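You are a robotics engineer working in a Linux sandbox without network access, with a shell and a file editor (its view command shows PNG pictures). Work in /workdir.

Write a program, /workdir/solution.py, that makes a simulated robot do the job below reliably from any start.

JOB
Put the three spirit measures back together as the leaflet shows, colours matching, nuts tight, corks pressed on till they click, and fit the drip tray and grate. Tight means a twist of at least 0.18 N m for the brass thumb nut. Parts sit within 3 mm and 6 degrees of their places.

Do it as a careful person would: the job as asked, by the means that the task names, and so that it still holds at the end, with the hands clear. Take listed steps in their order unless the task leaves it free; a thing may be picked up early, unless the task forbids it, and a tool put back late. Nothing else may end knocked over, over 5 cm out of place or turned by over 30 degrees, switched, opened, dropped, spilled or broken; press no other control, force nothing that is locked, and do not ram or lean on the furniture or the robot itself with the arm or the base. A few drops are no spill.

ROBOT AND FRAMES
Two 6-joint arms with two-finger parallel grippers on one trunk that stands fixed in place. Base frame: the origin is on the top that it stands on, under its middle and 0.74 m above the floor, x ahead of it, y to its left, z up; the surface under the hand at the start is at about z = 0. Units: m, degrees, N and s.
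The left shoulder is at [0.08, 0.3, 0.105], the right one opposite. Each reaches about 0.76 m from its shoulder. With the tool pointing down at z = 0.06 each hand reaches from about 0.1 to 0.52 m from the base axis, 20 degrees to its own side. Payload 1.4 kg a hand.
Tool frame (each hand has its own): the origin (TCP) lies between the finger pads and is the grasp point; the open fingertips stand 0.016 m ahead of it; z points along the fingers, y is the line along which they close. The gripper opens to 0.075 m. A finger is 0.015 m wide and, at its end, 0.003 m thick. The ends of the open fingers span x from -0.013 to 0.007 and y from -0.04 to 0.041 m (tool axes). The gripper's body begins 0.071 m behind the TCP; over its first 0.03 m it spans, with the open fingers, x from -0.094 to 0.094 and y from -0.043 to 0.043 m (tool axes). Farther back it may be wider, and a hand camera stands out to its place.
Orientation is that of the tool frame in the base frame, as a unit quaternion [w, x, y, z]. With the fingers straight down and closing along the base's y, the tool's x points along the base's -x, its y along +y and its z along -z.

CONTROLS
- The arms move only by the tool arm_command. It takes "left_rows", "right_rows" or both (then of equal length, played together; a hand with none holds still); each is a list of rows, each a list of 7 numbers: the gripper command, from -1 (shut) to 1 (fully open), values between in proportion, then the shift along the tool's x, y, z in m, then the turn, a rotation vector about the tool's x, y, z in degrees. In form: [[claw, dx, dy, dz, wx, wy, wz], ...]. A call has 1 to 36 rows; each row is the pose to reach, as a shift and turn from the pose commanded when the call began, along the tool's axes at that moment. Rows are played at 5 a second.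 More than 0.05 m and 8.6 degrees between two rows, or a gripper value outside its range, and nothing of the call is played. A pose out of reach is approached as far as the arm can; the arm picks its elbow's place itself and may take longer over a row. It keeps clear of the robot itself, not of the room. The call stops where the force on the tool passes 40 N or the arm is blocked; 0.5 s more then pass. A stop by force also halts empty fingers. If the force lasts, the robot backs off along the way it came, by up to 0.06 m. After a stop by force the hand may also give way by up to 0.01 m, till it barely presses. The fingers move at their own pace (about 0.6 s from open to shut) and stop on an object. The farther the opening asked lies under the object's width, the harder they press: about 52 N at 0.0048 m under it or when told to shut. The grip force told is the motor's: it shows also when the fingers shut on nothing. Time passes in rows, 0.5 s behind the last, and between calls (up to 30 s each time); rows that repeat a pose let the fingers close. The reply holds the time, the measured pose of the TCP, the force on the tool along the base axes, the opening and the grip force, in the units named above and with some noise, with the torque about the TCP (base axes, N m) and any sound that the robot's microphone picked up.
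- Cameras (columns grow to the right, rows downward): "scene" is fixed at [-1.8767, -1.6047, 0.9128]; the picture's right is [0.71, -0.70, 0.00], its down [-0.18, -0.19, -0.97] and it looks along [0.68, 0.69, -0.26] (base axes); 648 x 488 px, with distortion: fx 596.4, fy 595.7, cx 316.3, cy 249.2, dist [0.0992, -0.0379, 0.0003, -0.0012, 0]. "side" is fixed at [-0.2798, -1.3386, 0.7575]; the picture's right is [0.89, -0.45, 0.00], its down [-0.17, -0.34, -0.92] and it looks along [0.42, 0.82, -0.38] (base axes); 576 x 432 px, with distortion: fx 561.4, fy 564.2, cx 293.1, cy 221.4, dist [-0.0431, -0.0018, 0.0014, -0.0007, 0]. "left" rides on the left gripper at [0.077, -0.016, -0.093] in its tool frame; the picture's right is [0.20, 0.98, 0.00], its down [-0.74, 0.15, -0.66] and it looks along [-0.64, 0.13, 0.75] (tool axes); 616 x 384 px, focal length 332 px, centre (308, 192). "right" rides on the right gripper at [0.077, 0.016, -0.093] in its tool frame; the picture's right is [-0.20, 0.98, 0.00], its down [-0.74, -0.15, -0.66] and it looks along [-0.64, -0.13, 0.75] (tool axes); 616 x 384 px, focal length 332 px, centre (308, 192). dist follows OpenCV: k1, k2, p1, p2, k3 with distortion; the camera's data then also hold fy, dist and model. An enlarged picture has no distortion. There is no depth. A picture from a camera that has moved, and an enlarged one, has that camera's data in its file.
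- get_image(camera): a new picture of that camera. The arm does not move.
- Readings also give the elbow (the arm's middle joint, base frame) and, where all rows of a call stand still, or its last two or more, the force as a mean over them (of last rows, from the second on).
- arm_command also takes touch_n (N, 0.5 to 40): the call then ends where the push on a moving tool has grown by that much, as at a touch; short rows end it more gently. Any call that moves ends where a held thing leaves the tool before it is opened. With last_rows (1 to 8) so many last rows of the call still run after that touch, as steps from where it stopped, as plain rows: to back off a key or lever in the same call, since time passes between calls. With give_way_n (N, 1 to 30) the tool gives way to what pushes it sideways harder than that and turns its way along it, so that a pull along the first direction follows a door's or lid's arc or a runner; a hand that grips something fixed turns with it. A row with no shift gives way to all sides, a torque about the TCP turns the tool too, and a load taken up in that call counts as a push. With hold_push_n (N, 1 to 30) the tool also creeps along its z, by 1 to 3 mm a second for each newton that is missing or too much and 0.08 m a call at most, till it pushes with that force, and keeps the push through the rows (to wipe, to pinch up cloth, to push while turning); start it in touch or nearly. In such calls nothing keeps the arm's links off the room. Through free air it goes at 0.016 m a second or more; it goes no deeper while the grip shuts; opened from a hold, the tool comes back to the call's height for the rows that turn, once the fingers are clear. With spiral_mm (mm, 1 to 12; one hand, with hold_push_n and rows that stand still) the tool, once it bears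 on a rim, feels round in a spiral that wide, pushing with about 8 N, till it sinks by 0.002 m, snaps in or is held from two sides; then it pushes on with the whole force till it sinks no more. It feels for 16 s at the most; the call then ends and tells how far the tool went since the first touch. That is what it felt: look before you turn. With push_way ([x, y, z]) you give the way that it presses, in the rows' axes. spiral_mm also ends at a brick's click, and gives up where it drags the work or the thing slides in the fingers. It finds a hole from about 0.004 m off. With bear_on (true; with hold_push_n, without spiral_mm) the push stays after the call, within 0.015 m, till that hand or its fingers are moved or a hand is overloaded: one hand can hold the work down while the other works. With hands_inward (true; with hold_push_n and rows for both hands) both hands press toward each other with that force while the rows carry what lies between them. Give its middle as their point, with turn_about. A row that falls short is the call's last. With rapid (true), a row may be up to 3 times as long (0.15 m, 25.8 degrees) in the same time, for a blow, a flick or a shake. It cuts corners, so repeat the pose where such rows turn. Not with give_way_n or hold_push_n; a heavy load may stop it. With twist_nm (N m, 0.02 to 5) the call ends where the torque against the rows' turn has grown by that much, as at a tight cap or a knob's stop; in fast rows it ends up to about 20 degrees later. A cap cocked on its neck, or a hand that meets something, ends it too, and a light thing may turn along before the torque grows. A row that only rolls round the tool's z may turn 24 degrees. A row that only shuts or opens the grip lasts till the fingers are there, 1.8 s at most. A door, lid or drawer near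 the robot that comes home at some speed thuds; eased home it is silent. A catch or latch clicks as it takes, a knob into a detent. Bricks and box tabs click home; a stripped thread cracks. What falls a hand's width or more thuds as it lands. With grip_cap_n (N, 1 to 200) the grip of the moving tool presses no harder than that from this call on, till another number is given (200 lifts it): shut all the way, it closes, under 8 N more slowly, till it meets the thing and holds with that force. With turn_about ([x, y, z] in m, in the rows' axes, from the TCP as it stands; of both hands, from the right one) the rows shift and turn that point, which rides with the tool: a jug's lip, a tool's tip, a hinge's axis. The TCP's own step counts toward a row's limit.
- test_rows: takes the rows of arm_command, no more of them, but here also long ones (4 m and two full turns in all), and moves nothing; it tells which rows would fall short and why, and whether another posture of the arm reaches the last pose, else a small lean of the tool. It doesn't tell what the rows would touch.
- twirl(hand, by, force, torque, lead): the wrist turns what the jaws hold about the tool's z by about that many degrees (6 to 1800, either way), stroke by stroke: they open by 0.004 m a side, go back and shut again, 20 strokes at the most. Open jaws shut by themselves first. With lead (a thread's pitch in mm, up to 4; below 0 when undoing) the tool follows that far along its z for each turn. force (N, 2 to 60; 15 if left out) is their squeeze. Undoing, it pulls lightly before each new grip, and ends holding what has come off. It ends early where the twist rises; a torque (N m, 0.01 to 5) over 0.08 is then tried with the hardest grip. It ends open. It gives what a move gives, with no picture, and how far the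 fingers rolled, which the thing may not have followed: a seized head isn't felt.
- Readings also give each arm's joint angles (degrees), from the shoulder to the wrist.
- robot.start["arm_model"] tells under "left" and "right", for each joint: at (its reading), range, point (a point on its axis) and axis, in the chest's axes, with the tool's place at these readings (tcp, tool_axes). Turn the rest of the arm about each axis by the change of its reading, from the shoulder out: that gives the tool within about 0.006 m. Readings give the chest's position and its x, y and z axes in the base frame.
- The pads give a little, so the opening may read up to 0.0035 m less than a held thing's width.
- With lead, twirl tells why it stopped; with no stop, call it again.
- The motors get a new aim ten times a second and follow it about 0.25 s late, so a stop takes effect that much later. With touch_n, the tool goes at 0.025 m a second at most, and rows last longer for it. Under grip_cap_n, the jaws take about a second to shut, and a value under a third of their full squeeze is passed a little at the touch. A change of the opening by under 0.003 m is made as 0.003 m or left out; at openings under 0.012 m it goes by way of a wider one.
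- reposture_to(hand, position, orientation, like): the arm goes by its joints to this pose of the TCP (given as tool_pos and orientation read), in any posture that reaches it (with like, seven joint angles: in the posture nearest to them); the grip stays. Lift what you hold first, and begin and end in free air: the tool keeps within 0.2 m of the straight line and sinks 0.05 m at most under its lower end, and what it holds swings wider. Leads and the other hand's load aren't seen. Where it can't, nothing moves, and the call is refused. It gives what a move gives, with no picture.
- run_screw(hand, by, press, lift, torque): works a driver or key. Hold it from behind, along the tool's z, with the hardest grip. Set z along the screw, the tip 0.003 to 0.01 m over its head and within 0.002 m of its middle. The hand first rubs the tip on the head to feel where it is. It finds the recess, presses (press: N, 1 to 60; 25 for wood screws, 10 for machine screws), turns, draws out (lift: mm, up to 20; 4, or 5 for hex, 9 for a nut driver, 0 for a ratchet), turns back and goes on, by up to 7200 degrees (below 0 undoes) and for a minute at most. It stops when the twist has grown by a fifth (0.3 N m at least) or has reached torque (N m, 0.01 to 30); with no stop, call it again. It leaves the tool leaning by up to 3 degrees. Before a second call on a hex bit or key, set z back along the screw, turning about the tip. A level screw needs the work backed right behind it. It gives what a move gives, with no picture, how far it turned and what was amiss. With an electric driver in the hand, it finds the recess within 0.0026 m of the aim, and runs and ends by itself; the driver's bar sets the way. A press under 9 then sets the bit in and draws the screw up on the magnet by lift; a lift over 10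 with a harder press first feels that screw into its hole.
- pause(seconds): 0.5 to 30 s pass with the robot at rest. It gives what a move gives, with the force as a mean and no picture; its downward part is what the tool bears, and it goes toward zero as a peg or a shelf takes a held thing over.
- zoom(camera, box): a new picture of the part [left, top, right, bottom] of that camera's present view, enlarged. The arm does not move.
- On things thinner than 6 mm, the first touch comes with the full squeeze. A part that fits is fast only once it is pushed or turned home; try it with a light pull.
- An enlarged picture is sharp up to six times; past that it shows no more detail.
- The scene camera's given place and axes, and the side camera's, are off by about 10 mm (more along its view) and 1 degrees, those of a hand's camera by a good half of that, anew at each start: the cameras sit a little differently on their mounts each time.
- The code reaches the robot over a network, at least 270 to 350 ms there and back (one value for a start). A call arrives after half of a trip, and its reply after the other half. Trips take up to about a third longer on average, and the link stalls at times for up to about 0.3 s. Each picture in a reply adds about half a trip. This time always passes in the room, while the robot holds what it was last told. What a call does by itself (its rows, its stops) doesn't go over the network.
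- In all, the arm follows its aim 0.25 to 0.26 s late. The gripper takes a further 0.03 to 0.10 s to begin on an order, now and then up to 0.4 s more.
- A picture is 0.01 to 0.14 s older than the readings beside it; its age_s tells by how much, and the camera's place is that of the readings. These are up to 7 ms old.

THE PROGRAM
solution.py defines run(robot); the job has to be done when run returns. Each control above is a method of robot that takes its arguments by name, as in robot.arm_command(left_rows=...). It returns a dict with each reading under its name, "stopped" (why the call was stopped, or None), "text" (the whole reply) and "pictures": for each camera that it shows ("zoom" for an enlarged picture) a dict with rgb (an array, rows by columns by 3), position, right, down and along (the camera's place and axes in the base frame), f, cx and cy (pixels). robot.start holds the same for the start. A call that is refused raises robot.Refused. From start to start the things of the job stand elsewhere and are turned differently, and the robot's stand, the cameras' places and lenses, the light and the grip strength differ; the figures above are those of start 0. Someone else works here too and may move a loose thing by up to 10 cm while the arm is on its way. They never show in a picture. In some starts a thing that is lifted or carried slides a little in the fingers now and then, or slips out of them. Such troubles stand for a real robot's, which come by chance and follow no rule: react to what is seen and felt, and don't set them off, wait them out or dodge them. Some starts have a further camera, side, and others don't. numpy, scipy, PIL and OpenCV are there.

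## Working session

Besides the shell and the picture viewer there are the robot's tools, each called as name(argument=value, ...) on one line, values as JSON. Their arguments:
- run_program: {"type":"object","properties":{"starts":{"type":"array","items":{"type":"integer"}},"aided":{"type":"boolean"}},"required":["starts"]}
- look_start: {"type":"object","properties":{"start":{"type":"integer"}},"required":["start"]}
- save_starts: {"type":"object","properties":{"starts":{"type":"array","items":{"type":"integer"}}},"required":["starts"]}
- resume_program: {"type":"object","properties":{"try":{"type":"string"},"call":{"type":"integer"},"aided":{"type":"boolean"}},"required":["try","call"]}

Start 0 reads:
time_s: 0.0
left_tool_pos: [0.398, 0.2956, 0.1159]
left_orientation: [-0.005, 0.0, 1.0, -0.003]
left_contact_force: [-0.3, -0.5, -0.6]
left_wrist_torque: [-0.01, 0.0, -0.02]
left_finger_gap: 0.075
left_grip_force: 0.0
left_joint angles: [0.5, 25.3, 0.0, 75.8, 79.5, 89.6, 0.5]
left_elbow: [0.1929, 0.2991, 0.3441]
right_tool_pos: [0.3977, -0.3012, 0.1211]
right_orientation: [-0.012, 0.001, 1.0, -0.002]
right_contact_force: [0.2, -0.6, -0.2]
right_wrist_torque: [0.02, 0.0, 0.02]
right_finger_gap: 0.075
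right_grip_force: 0.0
right_joint angles: [-0.1, 26.1, 0.0, 73.6, 81.8, 90.2, 0.0]
right_elbow: [0.1961, -0.3002, 0.3421]
chest position: [0.0001, -0.0001, 0.1051]
chest axes: [[1.0, 0.0, 0.0], [0.0, 1.0, 0.0], [0.0, 0.0, 1.0]]
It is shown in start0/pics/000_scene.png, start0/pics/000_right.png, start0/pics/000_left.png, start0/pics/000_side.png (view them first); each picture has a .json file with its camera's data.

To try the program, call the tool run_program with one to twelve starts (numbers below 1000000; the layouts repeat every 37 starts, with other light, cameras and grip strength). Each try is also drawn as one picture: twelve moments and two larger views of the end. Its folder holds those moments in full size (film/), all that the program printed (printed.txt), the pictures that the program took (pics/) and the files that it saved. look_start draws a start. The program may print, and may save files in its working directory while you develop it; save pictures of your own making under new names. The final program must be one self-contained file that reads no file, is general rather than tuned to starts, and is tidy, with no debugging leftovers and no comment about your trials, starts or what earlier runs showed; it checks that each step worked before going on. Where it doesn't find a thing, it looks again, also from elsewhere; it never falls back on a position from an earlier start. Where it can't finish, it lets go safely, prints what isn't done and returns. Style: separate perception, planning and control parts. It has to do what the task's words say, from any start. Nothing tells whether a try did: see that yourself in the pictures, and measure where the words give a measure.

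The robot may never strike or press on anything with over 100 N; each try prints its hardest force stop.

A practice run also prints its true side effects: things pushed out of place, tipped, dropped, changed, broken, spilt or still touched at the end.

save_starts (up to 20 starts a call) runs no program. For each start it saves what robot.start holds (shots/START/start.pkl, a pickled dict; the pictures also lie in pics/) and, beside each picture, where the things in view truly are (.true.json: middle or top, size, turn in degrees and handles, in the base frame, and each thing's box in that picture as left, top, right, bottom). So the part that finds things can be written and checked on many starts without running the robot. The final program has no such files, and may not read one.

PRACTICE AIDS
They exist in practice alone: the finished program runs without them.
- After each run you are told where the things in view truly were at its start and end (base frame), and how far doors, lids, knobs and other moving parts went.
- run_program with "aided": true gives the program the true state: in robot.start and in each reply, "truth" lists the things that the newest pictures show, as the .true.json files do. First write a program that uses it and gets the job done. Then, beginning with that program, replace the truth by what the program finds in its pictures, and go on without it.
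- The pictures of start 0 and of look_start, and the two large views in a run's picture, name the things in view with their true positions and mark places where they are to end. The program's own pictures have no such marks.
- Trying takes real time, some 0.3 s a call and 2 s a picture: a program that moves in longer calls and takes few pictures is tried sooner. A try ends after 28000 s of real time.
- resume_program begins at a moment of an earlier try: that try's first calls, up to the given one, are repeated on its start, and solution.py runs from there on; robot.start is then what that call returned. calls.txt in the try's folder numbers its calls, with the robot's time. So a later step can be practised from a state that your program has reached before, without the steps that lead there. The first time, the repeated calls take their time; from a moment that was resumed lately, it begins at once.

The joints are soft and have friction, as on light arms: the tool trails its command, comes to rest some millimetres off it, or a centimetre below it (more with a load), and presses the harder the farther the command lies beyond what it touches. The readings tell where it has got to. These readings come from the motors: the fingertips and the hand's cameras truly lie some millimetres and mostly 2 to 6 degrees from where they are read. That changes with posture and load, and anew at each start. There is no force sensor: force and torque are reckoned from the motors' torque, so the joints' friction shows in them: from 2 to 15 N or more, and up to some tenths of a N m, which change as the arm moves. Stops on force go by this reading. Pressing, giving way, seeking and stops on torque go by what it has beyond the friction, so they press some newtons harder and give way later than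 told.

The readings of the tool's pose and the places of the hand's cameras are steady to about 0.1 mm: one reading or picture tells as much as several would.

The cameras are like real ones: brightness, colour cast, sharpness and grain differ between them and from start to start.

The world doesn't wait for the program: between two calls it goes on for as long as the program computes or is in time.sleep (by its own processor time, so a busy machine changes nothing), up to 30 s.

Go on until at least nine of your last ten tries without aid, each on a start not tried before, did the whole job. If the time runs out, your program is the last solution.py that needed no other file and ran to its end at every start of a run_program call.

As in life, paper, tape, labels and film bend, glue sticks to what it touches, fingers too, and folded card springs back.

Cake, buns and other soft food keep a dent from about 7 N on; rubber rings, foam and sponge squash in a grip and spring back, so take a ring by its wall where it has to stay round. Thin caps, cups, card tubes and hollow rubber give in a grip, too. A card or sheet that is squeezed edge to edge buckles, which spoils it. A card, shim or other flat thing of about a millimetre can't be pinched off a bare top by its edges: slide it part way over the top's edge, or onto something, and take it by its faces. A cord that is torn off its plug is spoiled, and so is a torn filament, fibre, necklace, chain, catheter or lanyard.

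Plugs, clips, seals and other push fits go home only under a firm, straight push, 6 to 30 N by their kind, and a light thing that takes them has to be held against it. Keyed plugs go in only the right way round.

```bash
cd /workdir; ls -laR . | head -50; nproc; free -g; python3 -V
```

```text
.:
total 16
drwxr-xr-x  4 agent agent 4096 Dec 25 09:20 .
drwxr-xr-x 22 root  root  4096 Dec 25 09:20 ..
drwxr-xr-x  2 agent agent 4096 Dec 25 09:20 pics
drwxr-xr-x  3 agent agent 4096 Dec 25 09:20 start0

./pics:
total 8
drwxr-xr-x 2 agent agent 4096 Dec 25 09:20 .
drwxr-xr-x 4 agent agent 4096 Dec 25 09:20 ..

./start0:
total 12
drwxr-xr-x 3 agent agent 4096 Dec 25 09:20 .
drwxr-xr-x 4 agent agent 4096 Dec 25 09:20 ..
drwxr-xr-x 2 agent agent 4096 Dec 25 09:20 pics

./start0/pics:
total 1348
drwxr-xr-x 2 agent agent   4096 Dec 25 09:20 .
drwxr-xr-x 3 agent agent   4096 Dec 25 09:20 ..
-rw-r--r-- 1 agent agent    198 Jan  1  1970 000_left.json
-rw-r--r-- 1 agent agent 271461 Jan  1  1970 000_left.png
-rw-r--r-- 1 agent agent    199 Jan  1  1970 000_right.json
-rw-r--r-- 1 agent agent 284369 Jan  1  1970 000_right.png
-rw-r--r-- 1 agent agent    278 Jan  1  1970 000_scene.json
-rw-r--r-- 1 agent agent 432105 Jan  1  1970 000_scene.png
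-rw-r--r-- 1 agent agent    280 Jan  1  1970 000_side.json
-rw-r--r-- 1 agent agent 358819 Jan  1  1970 000_side.png
2
               total        used        free      shared  buff/cache   available
Mem:               3           0           3           0           0           3
Swap:              0           0           0
Python 3.13.15
```

View /workdir/start0/pics/000_scene.png

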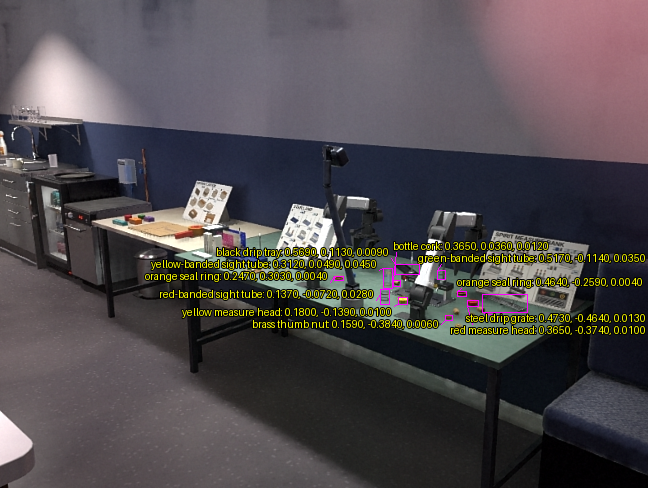

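View /workdir/start0/pics/000_right.png

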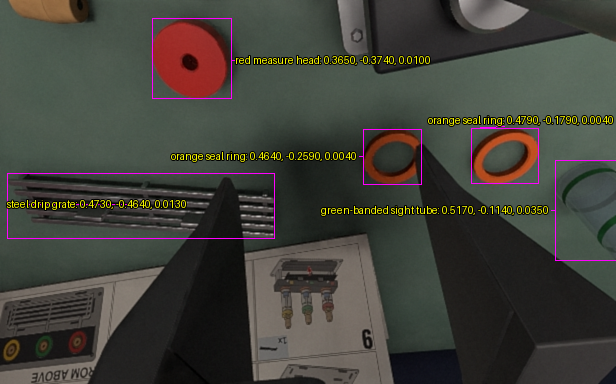

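View /workdir/start0/pics/000_left.png

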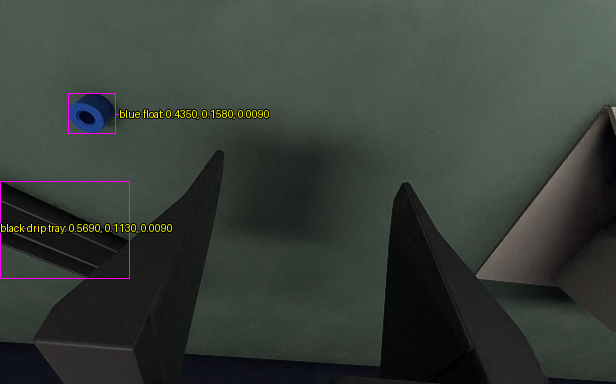

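View /workdir/start0/pics/000_side.png

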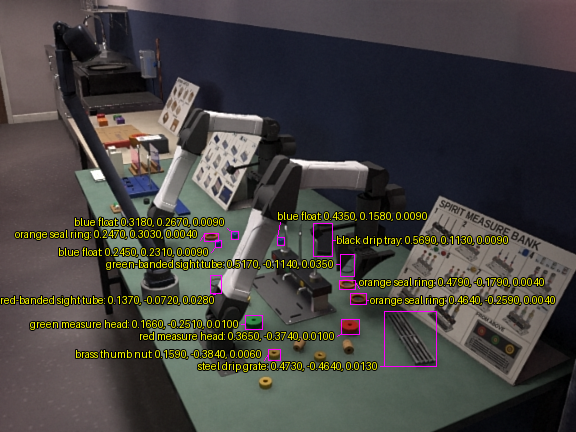

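save_starts(starts=[0,1,2,3,4,5,6,7,8,9,10,11,12,13,14,15,16,17,18,19])

```text
shots/0: start.pkl, pics/000_scene.true.json, pics/000_right.true.json, pics/000_left.true.json, pics/000_side.true.json
shots/1: start.pkl, pics/000_scene.true.json, pics/000_right.true.json, pics/000_left.true.json, pics/000_side.true.json
shots/2: start.pkl, pics/000_scene.true.json, pics/000_right.true.json, pics/000_left.true.json, pics/000_side.true.json
shots/3: start.pkl, pics/000_scene.true.json, pics/000_right.true.json, pics/000_left.true.json, pics/000_side.true.json
shots/4: start.pkl, pics/000_scene.true.json, pics/000_right.true.json, pics/000_left.true.json, pics/000_side.true.json
shots/5: start.pkl, pics/000_scene.true.json, pics/000_right.true.json, pics/000_left.true.json, pics/000_side.true.json
shots/6: start.pkl, pics/000_scene.true.json, pics/000_right.true.json, pics/000_left.true.json, pics/000_side.true.json
shots/7: start.pkl, pics/000_scene.true.json, pics/000_right.true.json, pics/000_left.true.json, pics/000_side.true.json
shots/8: start.pkl, pics/000_scene.true.json, pics/000_right.true.json, pics/000_left.true.json, pics/000_side.true.json
shots/9: start.pkl, pics/000_scene.true.json, pics/000_right.true.json, pics/000_left.true.json, pics/000_side.true.json
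shots/10: start.pkl, pics/000_scene.true.json, pics/000_right.true.json, pics/000_left.true.json, pics/000_side.true.json
shots/11: start.pkl, pics/000_scene.true.json, pics/000_right.true.json, pics/000_left.true.json, pics/000_side.true.json
shots/12: start.pkl, pics/000_scene.true.json, pics/000_right.true.json, pics/000_left.true.json, pics/000_side.true.json
shots/13: start.pkl, pics/000_scene.true.json, pics/000_right.true.json, pics/000_left.true.json, pics/000_side.true.json
shots/14: start.pkl, pics/000_scene.true.json, pics/000_right.true.json, pics/000_left.true.json, pics/000_side.true.json
shots/15: start.pkl, pics/000_scene.true.json, pics/000_right.true.json, pics/000_left.true.json, pics/000_side.true.json
shots/16: start.pkl, pics/000_scene.true.json, pics/000_right.true.json, pics/000_left.true.json, pics/000_side.true.json
shots/17: start.pkl, pics/000_scene.true.json, pics/000_right.true.json, pics/000_left.true.json, pics/000_side.true.json
shots/18: start.pkl, pics/000_scene.true.json, pics/000_right.true.json, pics/000_left.true.json, pics/000_side.true.json
shots/19: start.pkl, pics/000_scene.true.json, pics/000_right.true.json, pics/000_left.true.json, pics/000_side.true.json
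```

```bash
cd /workdir; cat start0/pics/*.json; python3 -c "
import numpy, scipy, cv2, PIL; print(numpy.__version__, scipy.__version__, cv2.__version__, PIL.__version__)"; pip list 2>/dev/null; which gcc g++ cc
```

```text
{"position": [0.3212, 0.2803, 0.2099], "right": [-0.2042, 0.9789, -0.0059], "down": [0.7451, 0.1593, 0.6478], "along": [0.635, 0.1278, -0.7618], "f": 331.5, "cx": 308.0, "cy": 192.0, "age_s": 0.023}{"position": [0.3233, -0.286, 0.2162], "right": [0.2046, 0.9788, -0.0093], "down": [0.7541, -0.1516, 0.639], "along": [0.6241, -0.1376, -0.7691], "f": 331.5, "cx": 308.0, "cy": 192.0, "age_s": 0.032}{"position": [-1.8767, -1.6047, 0.9128], "right": [0.7106, -0.7036, 0.0], "down": [-0.1835, -0.1854, -0.9654], "along": [0.6792, 0.686, -0.2608], "f": 596.4, "cx": 316.3, "cy": 249.2, "fy": 595.7, "dist": [0.0992, -0.0379, 0.0003, -0.0012, 0], "model": "radial", "age_s": 0.092}{"position": [-0.2798, -1.3386, 0.7575], "right": [0.8918, -0.4525, 0.0], "down": [-0.1739, -0.3427, -0.9232], "along": [0.4178, 0.8233, -0.3842], "f": 561.4, "cx": 293.1, "cy": 221.4, "fy": 564.2, "dist": [-0.0431, -0.0018, 0.0014, -0.0007, 0], "model": "radial", "age_s": 0.118}2.3.5 1.16.1 4.12.0 12.3.0which: no gcc in (/usr/local/sbin:/usr/local/bin:/usr/sbin:/usr/bin:/sbin:/bin)
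which: no g++ in (/usr/local/sbin:/usr/local/bin:/usr/sbin:/usr/bin:/sbin:/bin)
which: no cc in (/usr/local/sbin:/usr/local/bin:/usr/sbin:/usr/bin:/sbin:/bin)
```

```bash
cd /workdir; ls -R shots/0; cat shots/0/pics/000_side.true.json; echo; python3 -c "
import pickle
s=pickle.load(open('shots/0/start.pkl','rb'))
for k,v in s.items():
    if k!='pictures': print(k,v)
for k,v in s['pictures'].items(): print(k,{a:b for a,b in v.items() if a!='rgb'})
"
```

```text
shots/0:
pics
start.pkl

shots/0/pics:
000_left.json
000_left.png
000_left.true.json
000_right.json
000_right.png
000_right.true.json
000_scene.json
000_scene.png
000_scene.true.json
000_side.json
000_side.png
000_side.true.json
{"time_s": 0.0, "things": [{"name": "orange seal ring", "centre": [0.464, -0.259, 0.004], "size": [0.044, 0.044, 0.008], "yaw": 13.0, "tilt": 0, "foot_top_z": [0.0, 0.008], "box": [350, 293, 366, 304]}, {"name": "blue float", "centre": [0.318, 0.267, 0.009], "size": [0.021, 0.021, 0.017], "yaw": 101.0, "tilt": 0, "foot_top_z": [0.0, 0.017], "box": [231, 231, 238, 239]}, {"name": "red-banded sight tube", "centre": [0.137, -0.072, 0.028], "size": [0.039, 0.039, 0.055], "yaw": 174.0, "tilt": 0, "foot_top_z": [0.0, 0.055], "box": [210, 275, 221, 293]}, {"name": "red measure head", "centre": [0.365, -0.374, 0.01], "size": [0.043, 0.043, 0.02], "yaw": -139.0, "tilt": 0, "foot_top_z": [0.0, 0.02], "box": [341, 319, 359, 334]}, {"name": "orange seal ring", "centre": [0.479, -0.179, 0.004], "size": [0.044, 0.044, 0.008], "yaw": 2.0, "tilt": 0, "foot_top_z": [0.0, 0.008], "box": [339, 280, 355, 289]}, {"name": "blue float", "centre": [0.245, 0.231, 0.009], "size": [0.021, 0.021, 0.017], "yaw": 172.0, "tilt": 0, "foot_top_z": [0.0, 0.017], "box": [215, 240, 221, 247]}, {"name": "green-banded sight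 tube", "centre": [0.517, -0.114, 0.035], "size": [0.039, 0.039, 0.069], "yaw": 93.0, "tilt": 0, "foot_top_z": [0.0, 0.069], "box": [340, 254, 354, 276]}, {"name": "green measure head", "centre": [0.166, -0.251, 0.01], "size": [0.043, 0.043, 0.02], "yaw": -82.0, "tilt": 0, "foot_top_z": [0.0, 0.02], "box": [245, 315, 262, 329]}, {"name": "orange seal ring", "centre": [0.247, 0.303, 0.004], "size": [0.044, 0.044, 0.008], "yaw": 6.0, "tilt": 0, "foot_top_z": [0.0, 0.008], "box": [204, 233, 218, 241]}, {"name": "blue float", "centre": [0.435, 0.158, 0.009], "size": [0.021, 0.021, 0.017], "yaw": 101.0, "tilt": 0, "foot_top_z": [0.0, 0.017], "box": [277, 237, 284, 245]}, {"name": "yellow-banded sight tube", "centre": [0.312, 0.049, 0.045], "size": [0.039, 0.039, 0.089], "yaw": 178.0, "tilt": 0, "foot_top_z": [0.0, 0.089]}, {"name": "yellow measure head", "centre": [0.18, -0.139, 0.01], "size": [0.043, 0.043, 0.02], "yaw": -108.0, "tilt": 0, "foot_top_z": [0.0, 0.02]}, {"name": "black drip tray", "centre": [0.569, 0.113, 0.009], "size": [0.22, 0.055, 0.017], "yaw": 59.0, "tilt": 0, "foot_top_z": [0.0, 0.017], "box": [313, 223, 332, 256]}, {"name": "steel drip grate", "centre": [0.473, -0.464, 0.013], "size": [0.211, 0.046, 0.026], "yaw": -106.0, "tilt": 0, "foot_top_z": [0.0, 0.026], "box": [384, 311, 436, 366]}, {"name": "brass thumb nut", "centre": [0.159, -0.384, 0.006], "size": [0.027, 0.027, 0.012], "yaw": -69.0, "tilt": 0, "foot_top_z": [0.0, 0.012], "box": [268, 349, 280, 360]}, {"name": "bottle cork", "centre": [0.365, 0.036, 0.012], "size": [0.023, 0.023, 0.03], "yaw": 90.0, "tilt": 90, "foot_top_z": [0.0, 0.023]}]}
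stopped None
text time_s: 0.0
left_tool_pos: [0.398, 0.2956, 0.1159]
left_orientation: [-0.005, 0.0, 1.0, -0.003]
left_contact_force: [-0.3, -0.5, -0.6]
left_wrist_torque: [-0.01, 0.0, -0.02]
left_finger_gap: 0.075
left_grip_force: 0.0
left_joint angles: [0.5, 25.3, 0.0, 75.8, 79.5, 89.6, 0.5]
left_elbow: [0.1929, 0.2991, 0.3441]
right_tool_pos: [0.3977, -0.3012, 0.1211]
right_orientation: [-0.012, 0.001, 1.0, -0.002]
right_contact_force: [0.2, -0.6, -0.2]
right_wrist_torque: [0.02, 0.0, 0.02]
right_finger_gap: 0.075
right_grip_force: 0.0
right_joint angles: [-0.1, 26.1, 0.0, 73.6, 81.8, 90.2, 0.0]
right_elbow: [0.1961, -0.3002, 0.3421]
chest position: [0.0001, -0.0001, 0.1051]
chest axes: [[1.0, 0.0, 0.0], [0.0, 1.0, 0.0], [0.0, 0.0, 1.0]]
time_s 0.0
left_tool_pos [0.398, 0.2956, 0.1159]
left_orientation [-0.005, 0.0, 1.0, -0.003]
left_contact_force [-0.3, -0.5, -0.6]
left_wrist_torque [-0.01, 0.0, -0.02]
left_finger_gap 0.075
left_grip_force 0.0
left_joint angles [0.5, 25.3, 0.0, 75.8, 79.5, 89.6, 0.5]
left_elbow [0.1929, 0.2991, 0.3441]
right_tool_pos [0.3977, -0.3012, 0.1211]
right_orientation [-0.012, 0.001, 1.0, -0.002]
right_contact_force [0.2, -0.6, -0.2]
right_wrist_torque [0.02, 0.0, 0.02]
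right_finger_gap 0.075
right_grip_force 0.0
right_joint angles [-0.1, 26.1, 0.0, 73.6, 81.8, 90.2, 0.0]
right_elbow [0.1961, -0.3002, 0.3421]
chest position [0.0001, -0.0001, 0.1051]
chest axes [[1.0, 0.0, 0.0], [0.0, 1.0, 0.0], [0.0, 0.0, 1.0]]
arm_model {'left': {'at': [0.46, 25.26, 0.0, 75.84, 79.54, 89.56, 0.47], 'range': [[-148.0, 173.0], [-88.0, 118.0], [0.0, 0.0], [2.0, 175.0], [-88.0, 88.0], [2.0, 178.0], [-118.0, 118.0]], 'point': [[0.06, 0.3, -0.0409], [0.08, 0.2998, 0.0], [0.08, 0.2998, 0.0], [0.1926, 0.2989, 0.2388], [0.4446, 0.2969, 0.2505], [0.4833, 0.2966, 0.1761], [0.4434, 0.2966, 0.1413]], 'axis': [[0.0, 0.0, -1.0], [0.008, 1.0, 0.0], [0.0, 0.0, 0.0], [0.008, 1.0, 0.0], [0.008, 1.0, 0.0], [0.9999, -0.008, -0.0111], [0.0111, 0.0076, 0.9999]], 'slides': [False, False, False, False, False, False, False], 'tcp': [0.3979, 0.2956, 0.0108], 'tool_axes': [[-0.9999, -0.0002, 0.0111], [-0.0003, 1.0, -0.0076], [-0.0111, -0.0076, -0.9999]]}, 'right': {'at': [-0.11, 26.12, 0.0, 73.57, 81.75, 90.22, 0.03], 'range': [[-148.0, 173.0], [-88.0, 118.0], [0.0, 0.0], [2.0, 175.0], [-88.0, 88.0], [2.0, 178.0], [-118.0, 118.0]], 'point': [[0.06, -0.3, -0.0409], [0.08, -0.3, 0.0], [0.08, -0.3, 0.0], [0.1962, -0.3002, 0.2371], [0.4478, -0.3008, 0.255], [0.4855, -0.3009, 0.18], [0.4451, -0.3009, 0.1457]], 'axis': [[0.0, 0.0, 1.0], [0.002, 1.0, 0.0], [0.0, 0.0, 0.0], [0.002, 1.0, 0.0], [0.002, 1.0, 0.0], [-0.9997, 0.002, 0.0251], [-0.0252, -0.0038, -0.9997]], 'slides': [False, False, False, False, False, False, False], 'tcp': [0.3978, -0.3013, 0.0159], 'tool_axes': [[-0.9997, 0.0026, 0.0251], [0.0025, 1.0, -0.0038], [-0.0252, -0.0038, -0.9997]]}}
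scene {'position': array([-1.8767, -1.6047,  0.9128]), 'right': array([ 0.7106, -0.7036,  0.    ]), 'down': array([-0.1835, -0.1854, -0.9654]), 'along': array([ 0.6792,  0.686 , -0.2608]), 'f': 596.4, 'cx': 316.3, 'cy': 249.2, 'fy': 595.7, 'dist': array([ 0.0992, -0.0379,  0.0003, -0.0012,  0.    ]), 'model': 'radial', 'age_s': 0.092}
right {'position': array([ 0.3233, -0.286 ,  0.2162]), 'right': array([ 0.2046,  0.9788, -0.0093]), 'down': array([ 0.7541, -0.1516,  0.639 ]), 'along': array([ 0.6241, -0.1376, -0.7691]), 'f': 331.5, 'cx': 308.0, 'cy': 192.0, 'age_s': 0.032}
left {'position': array([0.3212, 0.2803, 0.2099]), 'right': array([-0.2042,  0.9789, -0.0059]), 'down': array([0.7451, 0.1593, 0.6478]), 'along': array([ 0.635 ,  0.1278, -0.7618]), 'f': 331.5, 'cx': 308.0, 'cy': 192.0, 'age_s': 0.023}
side {'position': array([-0.2798, -1.3386,  0.7575]), 'right': array([ 0.8918, -0.4525,  0.    ]), 'down': array([-0.1739, -0.3427, -0.9232]), 'along': array([ 0.4178,  0.8233, -0.3842]), 'f': 561.4, 'cx': 293.1, 'cy': 221.4, 'fy': 564.2, 'dist': array([-0.0431, -0.0018,  0.0014, -0.0007,  0.    ]), 'model': 'radial', 'age_s': 0.118}
```

```bash
cd /workdir; cat > lst.py <<'E'
import json,glob,sys
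for s in sys.argv[1:]:
    seen={}
    for f in glob.glob(f'shots/{s}/pics/*.true.json'):
        for t in json.load(open(f))['things']:
            t=dict(t); t.pop('box',None)
            seen[(t['name'],tuple(t['centre']))]=t
    print('START',s,len(seen))
    for k in sorted(seen):
        t=seen[k]; print('  ',t['name'],t['centre'],t['size'],t['yaw'],t['tilt'],{a:b for a,b in t.items() if a not in('name','centre','size','yaw','tilt','foot_top_z')})
E
python3 lst.py 0 1 2 3
```

```text
START 0 16
   black drip tray [0.569, 0.113, 0.009] [0.22, 0.055, 0.017] 59.0 0 {}
   blue float [0.245, 0.231, 0.009] [0.021, 0.021, 0.017] 172.0 0 {}
   blue float [0.318, 0.267, 0.009] [0.021, 0.021, 0.017] 101.0 0 {}
   blue float [0.435, 0.158, 0.009] [0.021, 0.021, 0.017] 101.0 0 {}
   bottle cork [0.365, 0.036, 0.012] [0.023, 0.023, 0.03] 90.0 90 {}
   brass thumb nut [0.159, -0.384, 0.006] [0.027, 0.027, 0.012] -69.0 0 {}
   green measure head [0.166, -0.251, 0.01] [0.043, 0.043, 0.02] -82.0 0 {}
   green-banded sight tube [0.517, -0.114, 0.035] [0.039, 0.039, 0.069] 93.0 0 {}
   orange seal ring [0.247, 0.303, 0.004] [0.044, 0.044, 0.008] 6.0 0 {}
   orange seal ring [0.464, -0.259, 0.004] [0.044, 0.044, 0.008] 13.0 0 {}
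   orange seal ring [0.479, -0.179, 0.004] [0.044, 0.044, 0.008] 2.0 0 {}
   red measure head [0.365, -0.374, 0.01] [0.043, 0.043, 0.02] -139.0 0 {}
   red-banded sight tube [0.137, -0.072, 0.028] [0.039, 0.039, 0.055] 174.0 0 {}
   steel drip grate [0.473, -0.464, 0.013] [0.211, 0.046, 0.026] -106.0 0 {}
   yellow measure head [0.18, -0.139, 0.01] [0.043, 0.043, 0.02] -108.0 0 {}
   yellow-banded sight tube [0.312, 0.049, 0.045] [0.039, 0.039, 0.089] 178.0 0 {}
START 1 16
   black drip tray [0.559, -0.008, 0.009] [0.22, 0.055, 0.017] 35.0 0 {}
   blue float [0.622, 0.109, 0.009] [0.021, 0.021, 0.017] 157.0 0 {}
   bottle cork [0.116, -0.545, 0.012] [0.023, 0.023, 0.03] -166.0 90 {}
   bottle cork [0.335, -0.46, 0.012] [0.023, 0.023, 0.03] -55.0 90 {}
   brass thumb nut [0.109, -0.451, 0.006] [0.027, 0.027, 0.012] 103.0 0 {}
   brass thumb nut [0.383, -0.376, 0.006] [0.027, 0.027, 0.012] -116.0 0 {}
   green measure head [0.29, -0.364, 0.01] [0.043, 0.043, 0.02] 40.0 0 {}
   green-banded sight tube [0.266, 0.126, 0.035] [0.039, 0.039, 0.069] 3.0 0 {}
   orange seal ring [0.09, -0.104, 0.004] [0.044, 0.044, 0.008] 135.0 0 {}
   orange seal ring [0.165, -0.161, 0.004] [0.044, 0.044, 0.008] 163.0 0 {}
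   orange seal ring [0.172, 0.069, 0.004] [0.044, 0.044, 0.008] -62.0 0 {}
   red measure head [0.206, -0.44, 0.01] [0.043, 0.043, 0.02] -129.0 0 {}
   red-banded sight tube [0.368, 0.04, 0.028] [0.039, 0.039, 0.055] 126.0 0 {}
   steel drip grate [0.445, -0.425, 0.013] [0.211, 0.046, 0.026] -90.0 0 {}
   yellow measure head [0.345, -0.618, 0.01] [0.043, 0.043, 0.02] 171.0 0 {}
   yellow-banded sight tube [0.441, -0.251, 0.045] [0.039, 0.039, 0.089] -22.0 0 {}
START 2 16
   black drip tray [0.611, 0.056, 0.009] [0.22, 0.055, 0.017] 179.0 0 {}
   blue float [0.137, 0.107, 0.009] [0.021, 0.021, 0.017] -65.0 0 {}
   blue float [0.512, 0.235, 0.009] [0.021, 0.021, 0.017] -105.0 0 {}
   bottle cork [0.347, -0.51, 0.012] [0.023, 0.023, 0.03] 175.0 90 {}
   brass thumb nut [0.282, -0.417, 0.006] [0.027, 0.027, 0.012] -52.0 0 {}
   brass thumb nut [0.426, -0.169, 0.006] [0.027, 0.027, 0.012] 76.0 0 {}
   green measure head [0.5, -0.15, 0.01] [0.043, 0.043, 0.02] -63.0 0 {}
   green-banded sight tube [0.341, 0.092, 0.035] [0.039, 0.039, 0.069] 78.0 0 {}
   orange seal ring [0.154, 0.044, 0.004] [0.044, 0.044, 0.008] 83.0 0 {}
   orange seal ring [0.264, 0.055, 0.004] [0.044, 0.044, 0.008] -108.0 0 {}
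   orange seal ring [0.439, 0.233, 0.004] [0.044, 0.044, 0.008] -136.0 0 {}
   red measure head [0.255, -0.342, 0.01] [0.043, 0.043, 0.02] 57.0 0 {}
   red-banded sight tube [0.176, -0.138, 0.028] [0.039, 0.039, 0.055] 19.0 0 {}
   steel drip grate [0.435, -0.478, 0.013] [0.211, 0.046, 0.026] -99.0 0 {}
   yellow measure head [0.117, -0.49, 0.01] [0.043, 0.043, 0.02] -99.0 0 {}
   yellow-banded sight tube [0.351, 0.158, 0.045] [0.039, 0.039, 0.089] -139.0 0 {}
START 3 16
   black drip tray [0.259, 0.239, 0.009] [0.22, 0.055, 0.017] -1.0 0 {}
   blue float [-0.136, -0.032, 0.009] [0.021, 0.021, 0.017] 21.0 0 {}
   blue float [-0.057, -0.042, 0.009] [0.021, 0.021, 0.017] -49.0 0 {}
   blue float [0.163, -0.089, 0.009] [0.021, 0.021, 0.017] 62.0 0 {}
   bottle cork [0.49, -0.152, 0.012] [0.023, 0.023, 0.03] -98.0 90 {}
   bottle cork [0.563, -0.528, 0.012] [0.023, 0.023, 0.03] -99.0 90 {}
   brass thumb nut [0.238, -0.28, 0.006] [0.027, 0.027, 0.012] 90.0 0 {}
   brass thumb nut [0.57, -0.314, 0.006] [0.027, 0.027, 0.012] -118.0 0 {}
   green measure head [0.371, -0.006, 0.01] [0.043, 0.043, 0.02] -5.0 0 {}
   green-banded sight tube [0.155, 0.098, 0.035] [0.039, 0.039, 0.069] 115.0 0 {}
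   orange seal ring [0.196, -0.191, 0.004] [0.044, 0.044, 0.008] -75.0 0 {}
   red measure head [0.404, -0.518, 0.01] [0.043, 0.043, 0.02] -123.0 0 {}
   red-banded sight tube [0.129, 0.013, 0.028] [0.039, 0.039, 0.055] 4.0 0 {}
   steel drip grate [0.245, -0.393, 0.013] [0.211, 0.046, 0.026] -142.0 0 {}
   yellow measure head [0.5, -0.468, 0.01] [0.043, 0.043, 0.02] 140.0 0 {}
   yellow-banded sight tube [0.408, 0.094, 0.045] [0.039, 0.039, 0.089] 84.0 0 {}
```

look_start(start=1)

```text
time_s: 0.0
left_tool_pos: [0.3956, 0.2955, 0.1153]
left_orientation: [-0.011, 0.0, 1.0, -0.003]
left_contact_force: [-0.3, -0.7, 0.2]
left_wrist_torque: [0.0, -0.01, 0.0]
left_finger_gap: 0.075
left_grip_force: 0.0
left_joint angles: [0.5, 25.3, 0.0, 76.0, 80.0, 89.6, 0.5]
left_elbow: [0.1931, 0.2989, 0.344]
right_tool_pos: [0.3979, -0.3012, 0.1209]
right_orientation: [-0.013, 0.0, 1.0, -0.002]
right_contact_force: [0.8, 0.4, -0.2]
right_wrist_torque: [-0.01, 0.03, 0.01]
right_finger_gap: 0.075
right_grip_force: 0.1
right_joint angles: [-0.1, 26.2, 0.0, 73.5, 81.8, 90.2, -0.1]
right_elbow: [0.1958, -0.2999, 0.342]
chest position: [0.0001, -0.0, 0.1048]
chest axes: [[1.0, 0.0, 0.0], [0.0, 1.0, 0.0], [0.0, 0.0, 1.0]]
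pictures: runs/002_start1/pics/000_scene.png, runs/002_start1/pics/000_right.png, runs/002_start1/pics/000_left.png, runs/002_start1/pics/000_side.png
```

View /workdir/runs/002_start1/pics/000_side.png

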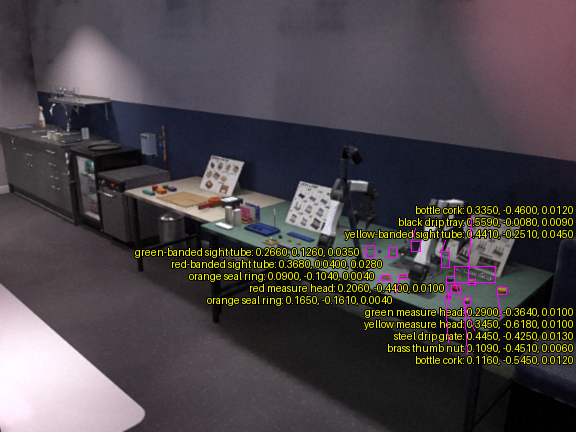

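View /workdir/runs/002_start1/pics/000_right.png

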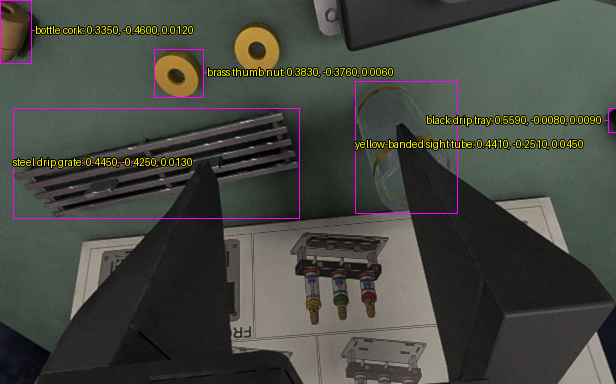

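```bash
cd /workdir; python3 - <<'E'
import json,glob,collections
import numpy as np
from PIL import Image, ImageDraw
names=collections.defaultdict(list)
for s in range(20):
    seen={}
    for f in glob.glob(f'shots/{s}/pics/*.true.json'):
        for t in json.load(open(f))['things']:
            seen[(t['name'],tuple(t['centre']))]=t
    for t in seen.values(): names[t['name']].append(t)
for n,l in names.items():
    c=np.array([t['centre'] for t in l])
    print(n,len(l),c.min(0),c.max(0),set(tuple(t['size']) for t in l),set(t['tilt'] for t in l), set(k for t in l for k in t))
E
```

```text
orange seal ring 56 [ 0.075 -0.259  0.004] [0.579 0.59  0.004] {(0.044, 0.044, 0.008)} {0} {'size', 'box', 'yaw', 'tilt', 'foot_top_z', 'name', 'centre'}
blue float 44 [-0.136 -0.089  0.009] [0.622 0.525 0.009] {(0.021, 0.021, 0.017)} {0} {'size', 'box', 'yaw', 'tilt', 'foot_top_z', 'name', 'centre'}
red-banded sight tube 20 [ 0.129 -0.138  0.028] [0.595 0.468 0.028] {(0.039, 0.039, 0.055)} {0} {'size', 'box', 'yaw', 'tilt', 'foot_top_z', 'name', 'centre'}
red measure head 20 [ 0.069 -0.535  0.01 ] [ 0.476 -0.048  0.01 ] {(0.043, 0.043, 0.02)} {0} {'size', 'yaw', 'tilt', 'foot_top_z', 'name', 'centre'}
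green-banded sight tube 20 [ 0.129 -0.114  0.035] [0.618 0.571 0.035] {(0.039, 0.039, 0.069)} {0} {'size', 'box', 'yaw', 'tilt', 'foot_top_z', 'name', 'centre'}
green measure head 19 [ 0.126 -0.47   0.01 ] [0.5   0.218 0.01 ] {(0.043, 0.043, 0.02)} {0} {'size', 'yaw', 'tilt', 'foot_top_z', 'name', 'centre'}
yellow-banded sight tube 20 [ 0.152 -0.251  0.045] [0.517 0.532 0.045] {(0.039, 0.039, 0.089)} {0} {'size', 'box', 'yaw', 'tilt', 'foot_top_z', 'name', 'centre'}
yellow measure head 20 [ 0.101 -0.618  0.01 ] [0.5  0.05 0.01] {(0.043, 0.043, 0.02)} {0} {'size', 'yaw', 'tilt', 'foot_top_z', 'name', 'centre'}
black drip tray 20 [ 0.259 -0.008  0.009] [0.619 0.531 0.009] {(0.22, 0.055, 0.017)} {0} {'size', 'box', 'yaw', 'tilt', 'foot_top_z', 'name', 'centre'}
steel drip grate 20 [ 0.201 -0.543  0.013] [ 0.517 -0.062  0.013] {(0.211, 0.046, 0.026)} {0} {'size', 'yaw', 'tilt', 'foot_top_z', 'name', 'centre'}
brass thumb nut 36 [ 0.069 -0.481  0.006] [0.57  0.195 0.006] {(0.027, 0.027, 0.012)} {0} {'size', 'box', 'yaw', 'tilt', 'foot_top_z', 'name', 'centre'}
bottle cork 25 [ 0.077 -0.545  0.012] [0.563 0.239 0.012] {(0.023, 0.023, 0.03)} {90} {'size', 'box', 'yaw', 'tilt', 'foot_top_z', 'name', 'centre'}
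```

```bash
cd /workdir; cat > solution.py <<'E'
import numpy as np
def run(robot):
    print(robot.zoom(camera="side", box=[400,190,576,390])["text"])
    robot.zoom(camera="side", box=[420,195,516,290])
    robot.zoom(camera="side", box=[480,215,576,310])
    robot.zoom(camera="side", box=[395,260,495,360])
    robot.zoom(camera="side", box=[460,290,560,390])
    robot.zoom(camera="side", box=[240,220,370,330])
    robot.zoom(camera="side", box=[240,300,440,400])
    robot.zoom(camera="scene", box=[470,225,600,320])
    print([m for m in dir(robot) if not m.startswith('_')])
E
```

```text
(no output)
```

run_program(starts=[0], aided=true)

```text
start 0: the program ran to its end; ended at 4 s after 8 calls; force stops 0; side effects: none; picture: runs/003_start0/film.png
truly, at the start (base frame, m): orange seal ring middle [0.464, -0.259, 0.004], turned 13.0 degrees; blue float middle [0.318, 0.267, 0.009], turned 101.0 degrees; red-banded sight tube middle [0.137, -0.072, 0.028], turned 174.0 degrees; red measure head middle [0.365, -0.374, 0.01], turned -139.0 degrees; orange seal ring middle [0.479, -0.179, 0.004], turned 2.0 degrees; blue float middle [0.245, 0.231, 0.009], turned 172.0 degrees; green-banded sight tube middle [0.517, -0.114, 0.035], turned 93.0 degrees; green measure head middle [0.166, -0.251, 0.01], turned -82.0 degrees; orange seal ring middle [0.247, 0.303, 0.004], turned 6.0 degrees; blue float middle [0.435, 0.158, 0.009], turned 101.0 degrees; yellow-banded sight tube middle [0.312, 0.049, 0.045], turned 178.0 degrees; yellow measure head middle [0.18, -0.139, 0.01], turned -108.0 degrees; black drip tray middle [0.569, 0.113, 0.009], turned 59.0 degrees; steel drip grate middle [0.473, -0.464, 0.013], turned -106.0 degrees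; brass thumb nut middle [0.159, -0.384, 0.006], turned -69.0 degrees; bottle cork middle [0.365, 0.036, 0.012], turned 90.0 degrees
truly, at the end (base frame, m): orange seal ring middle [0.464, -0.259, 0.004], turned 13.0 degrees; blue float middle [0.318, 0.267, 0.009], turned 101.0 degrees; red-banded sight tube middle [0.137, -0.072, 0.028], turned 174.0 degrees; red measure head middle [0.365, -0.374, 0.01], turned -139.0 degrees; orange seal ring middle [0.479, -0.179, 0.004], turned 2.0 degrees; blue float middle [0.245, 0.231, 0.009], turned 172.0 degrees; green-banded sight tube middle [0.517, -0.114, 0.035], turned 93.0 degrees; green measure head middle [0.166, -0.251, 0.01], turned -82.0 degrees; orange seal ring middle [0.247, 0.303, 0.004], turned 6.0 degrees; blue float middle [0.435, 0.158, 0.009], turned 101.0 degrees; yellow-banded sight tube middle [0.312, 0.049, 0.045], turned 178.0 degrees; yellow measure head middle [0.18, -0.139, 0.01], turned -108.0 degrees; black drip tray middle [0.569, 0.113, 0.009], turned 59.0 degrees; steel drip grate middle [0.473, -0.464, 0.013], turned -106.0 degrees; brass thumb nut middle [0.159, -0.384, 0.006], turned -69.0 degrees; bottle cork middle [0.365, 0.036, 0.012], turned 90.0 degrees
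2.15 times; it has an f, cx and cy of its own
['Refused', 'start']
```

```bash
cd /workdir; ls -R runs/003_start0; cat runs/003_start0/printed.txt runs/003_start0/calls.txt; cat runs/003_start0/pics/001*.json; python3 -c "
from PIL import Image; import glob
for f in sorted(glob.glob('runs/003_start0/pics/*.png')): print(f, Image.open(f).size)"
```

```text
runs/003_start0:
calls.txt
film
film.png
pics
printed.txt
solution.py

runs/003_start0/film:
00_0s.png
01_0s.png
02_0s.png
03_0s.png
04_0s.png
05_0s.png
06_4s.png
07_4s.png
08_4s.png
09_4s.png
10_4s.png
11_4s.png

runs/003_start0/pics:
000_left.json
000_left.png
000_right.json
000_right.png
000_scene.json
000_scene.png
000_side.json
000_side.png
001_zoom.json
001_zoom.png
002_zoom.json
002_zoom.png
003_zoom.json
003_zoom.png
004_zoom.json
004_zoom.png
005_zoom.json
005_zoom.png
006_zoom.json
006_zoom.png
007_zoom.json
007_zoom.png
008_zoom.json
008_zoom.png
2.15 times; it has an f, cx and cy of its own
['Refused', 'start']
1 0.2 s zoom
2 0.7 s zoom
3 1.3 s zoom
4 1.8 s zoom
5 2.3 s zoom
6 2.9 s zoom
7 3.4 s zoom
8 4.0 s zoom
{"position": [-0.2798, -1.3386, 0.7575], "right": [0.8918, -0.4525, 0.0], "down": [-0.1739, -0.3427, -0.9232], "along": [0.4178, 0.8233, -0.3842], "f": 1209.8, "cx": -71.0, "cy": 68.5, "age_s": 0.107}runs/003_start0/pics/000_left.png (616, 384)
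runs/003_start0/pics/000_right.png (616, 384)
runs/003_start0/pics/000_scene.png (648, 488)
runs/003_start0/pics/000_side.png (576, 432)
runs/003_start0/pics/001_zoom.png (576, 435)
runs/003_start0/pics/002_zoom.png (576, 435)
runs/003_start0/pics/003_zoom.png (576, 435)
runs/003_start0/pics/004_zoom.png (576, 435)
runs/003_start0/pics/005_zoom.png (576, 435)
runs/003_start0/pics/006_zoom.png (576, 435)
runs/003_start0/pics/007_zoom.png (576, 435)
runs/003_start0/pics/008_zoom.png (648, 488)
```

View /workdir/runs/003_start0/pics/001_zoom.png

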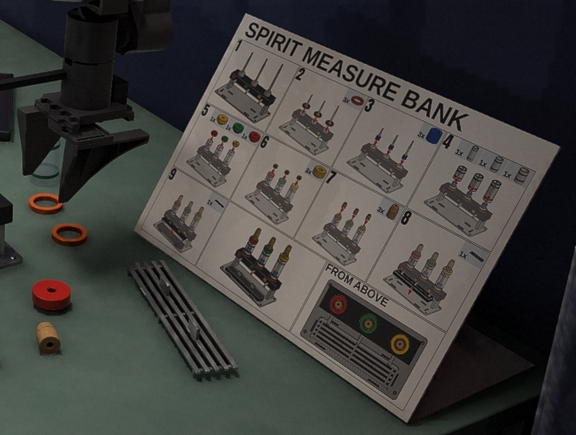

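View /workdir/runs/003_start0/pics/006_zoom.png

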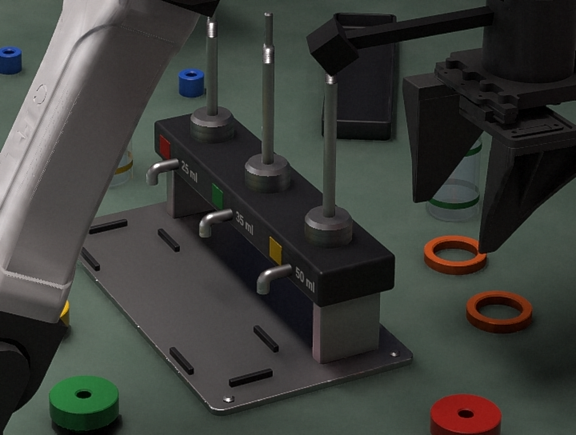

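View /workdir/runs/003_start0/film.png

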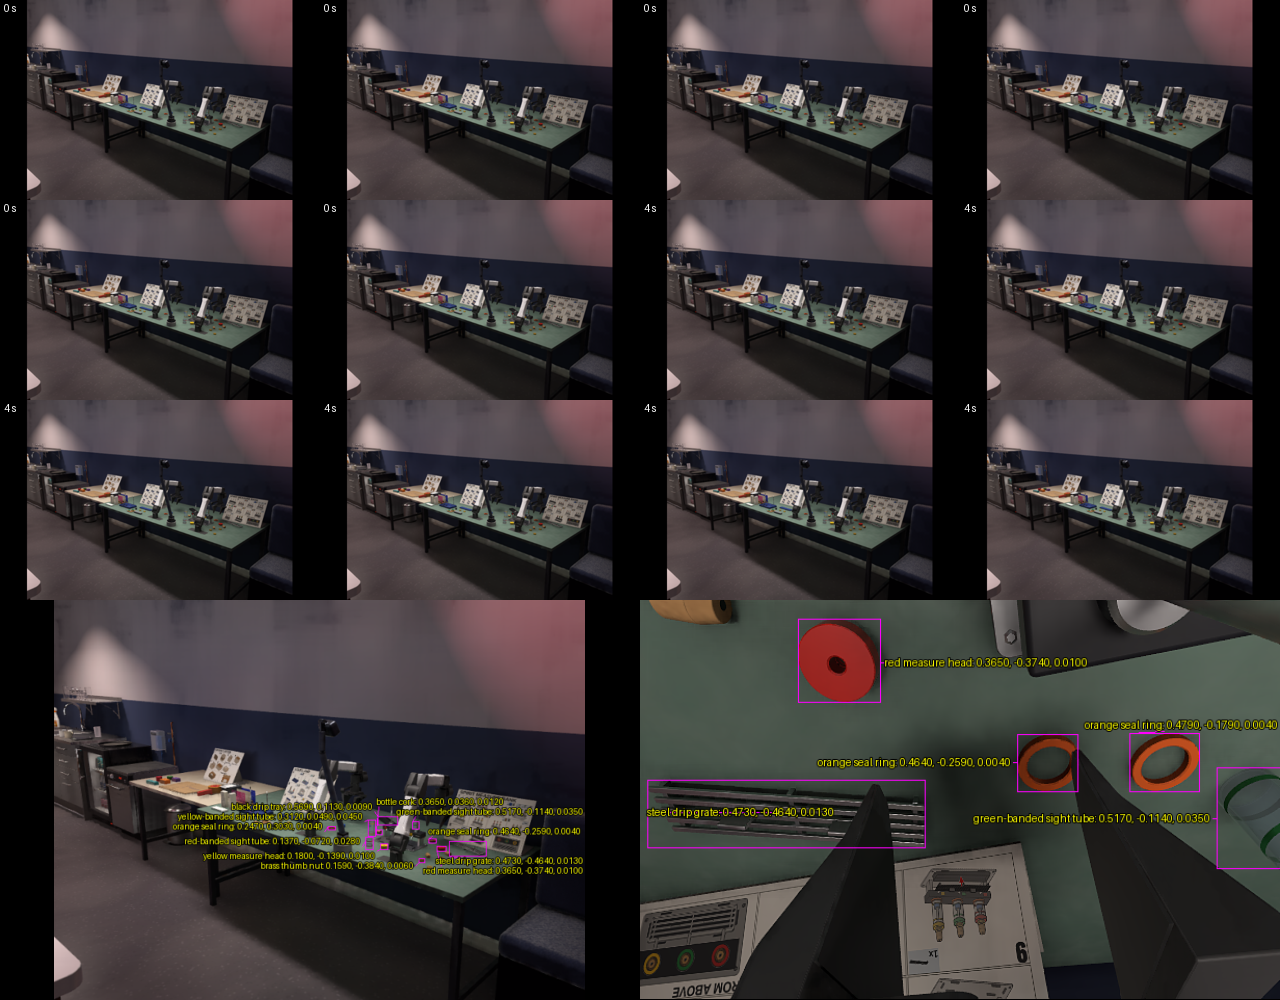

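View /workdir/runs/003_start0/pics/008_zoom.png

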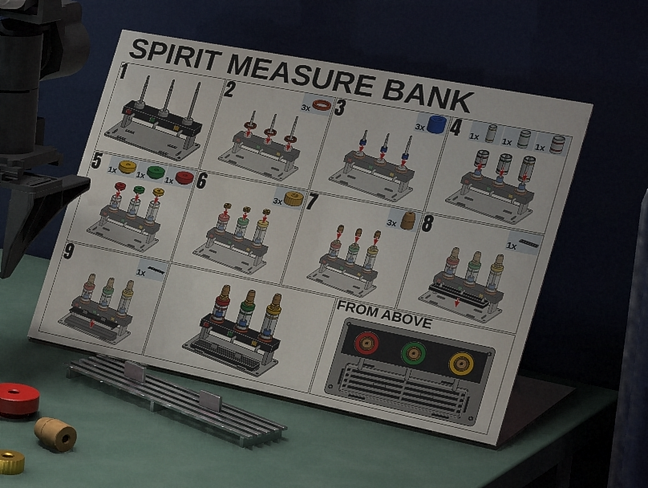

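```bash
cd /workdir; mkdir -p tmp; python3 - <<'E'
import json,glob,collections
import numpy as np
from PIL import Image, ImageDraw
W=400
im=Image.new('RGB',(5*W,4*300),'white')
d=ImageDraw.Draw(im)
col={'orange':'orange','blue':'blue','red':'red','green':'green','yellow':'gold','black':'black','steel':'gray','brass':'olive','bottle':'brown'}
for s in range(20):
    ox,oy=(s%5)*W,(s//5)*300
    def P(x,y): return (ox+W/2-y*290, oy+240-x*290)
    d.rectangle([ox,oy,ox+W-1,oy+299],outline='black'); d.text((ox+3,oy+3),str(s),fill='black')
    for y in(.3,-.3):
        u,v=P(.06,y); d.ellipse([u-12,v-12,u+12,v+12],outline='purple')
    u,v=P(0,0); d.line([u-5,v,u+5,v],fill='black');d.line([u,v-5,u,v+5],fill='black')
    seen={}
    for f in glob.glob(f'shots/{s}/pics/*.true.json'):
        for t in json.load(open(f))['things']:
            seen[(t['name'],tuple(t['centre']))]=t
    for t in seen.values():
        c=col[t['name'].replace('-',' ').split()[0]]
        x,y,_=t['centre']
        if t['size'][0]>.1:
            a=np.radians(t['yaw']);e=np.array([np.cos(a),np.sin(a)]);n=np.array([-e[1],e[0]])
            pts=[P(*(np.array([x,y])+i*e*t['size'][0]/2+j*n*t['size'][1]/2)) for i,j in((1,1),(1,-1),(-1,-1),(-1,1))]
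            d.polygon(pts,fill=c)
        else:
            u,v=P(x,y);r=t['size'][0]/2*290
            if 'tube' in t['name'] or 'ring' in t['name']: d.ellipse([u-r,v-r,u+r,v+r],outline=c,width=2)
            else: d.ellipse([u-r,v-r,u+r,v+r],fill=c)
im.save('tmp/layouts.png')
E
```

```text
(no output)
```

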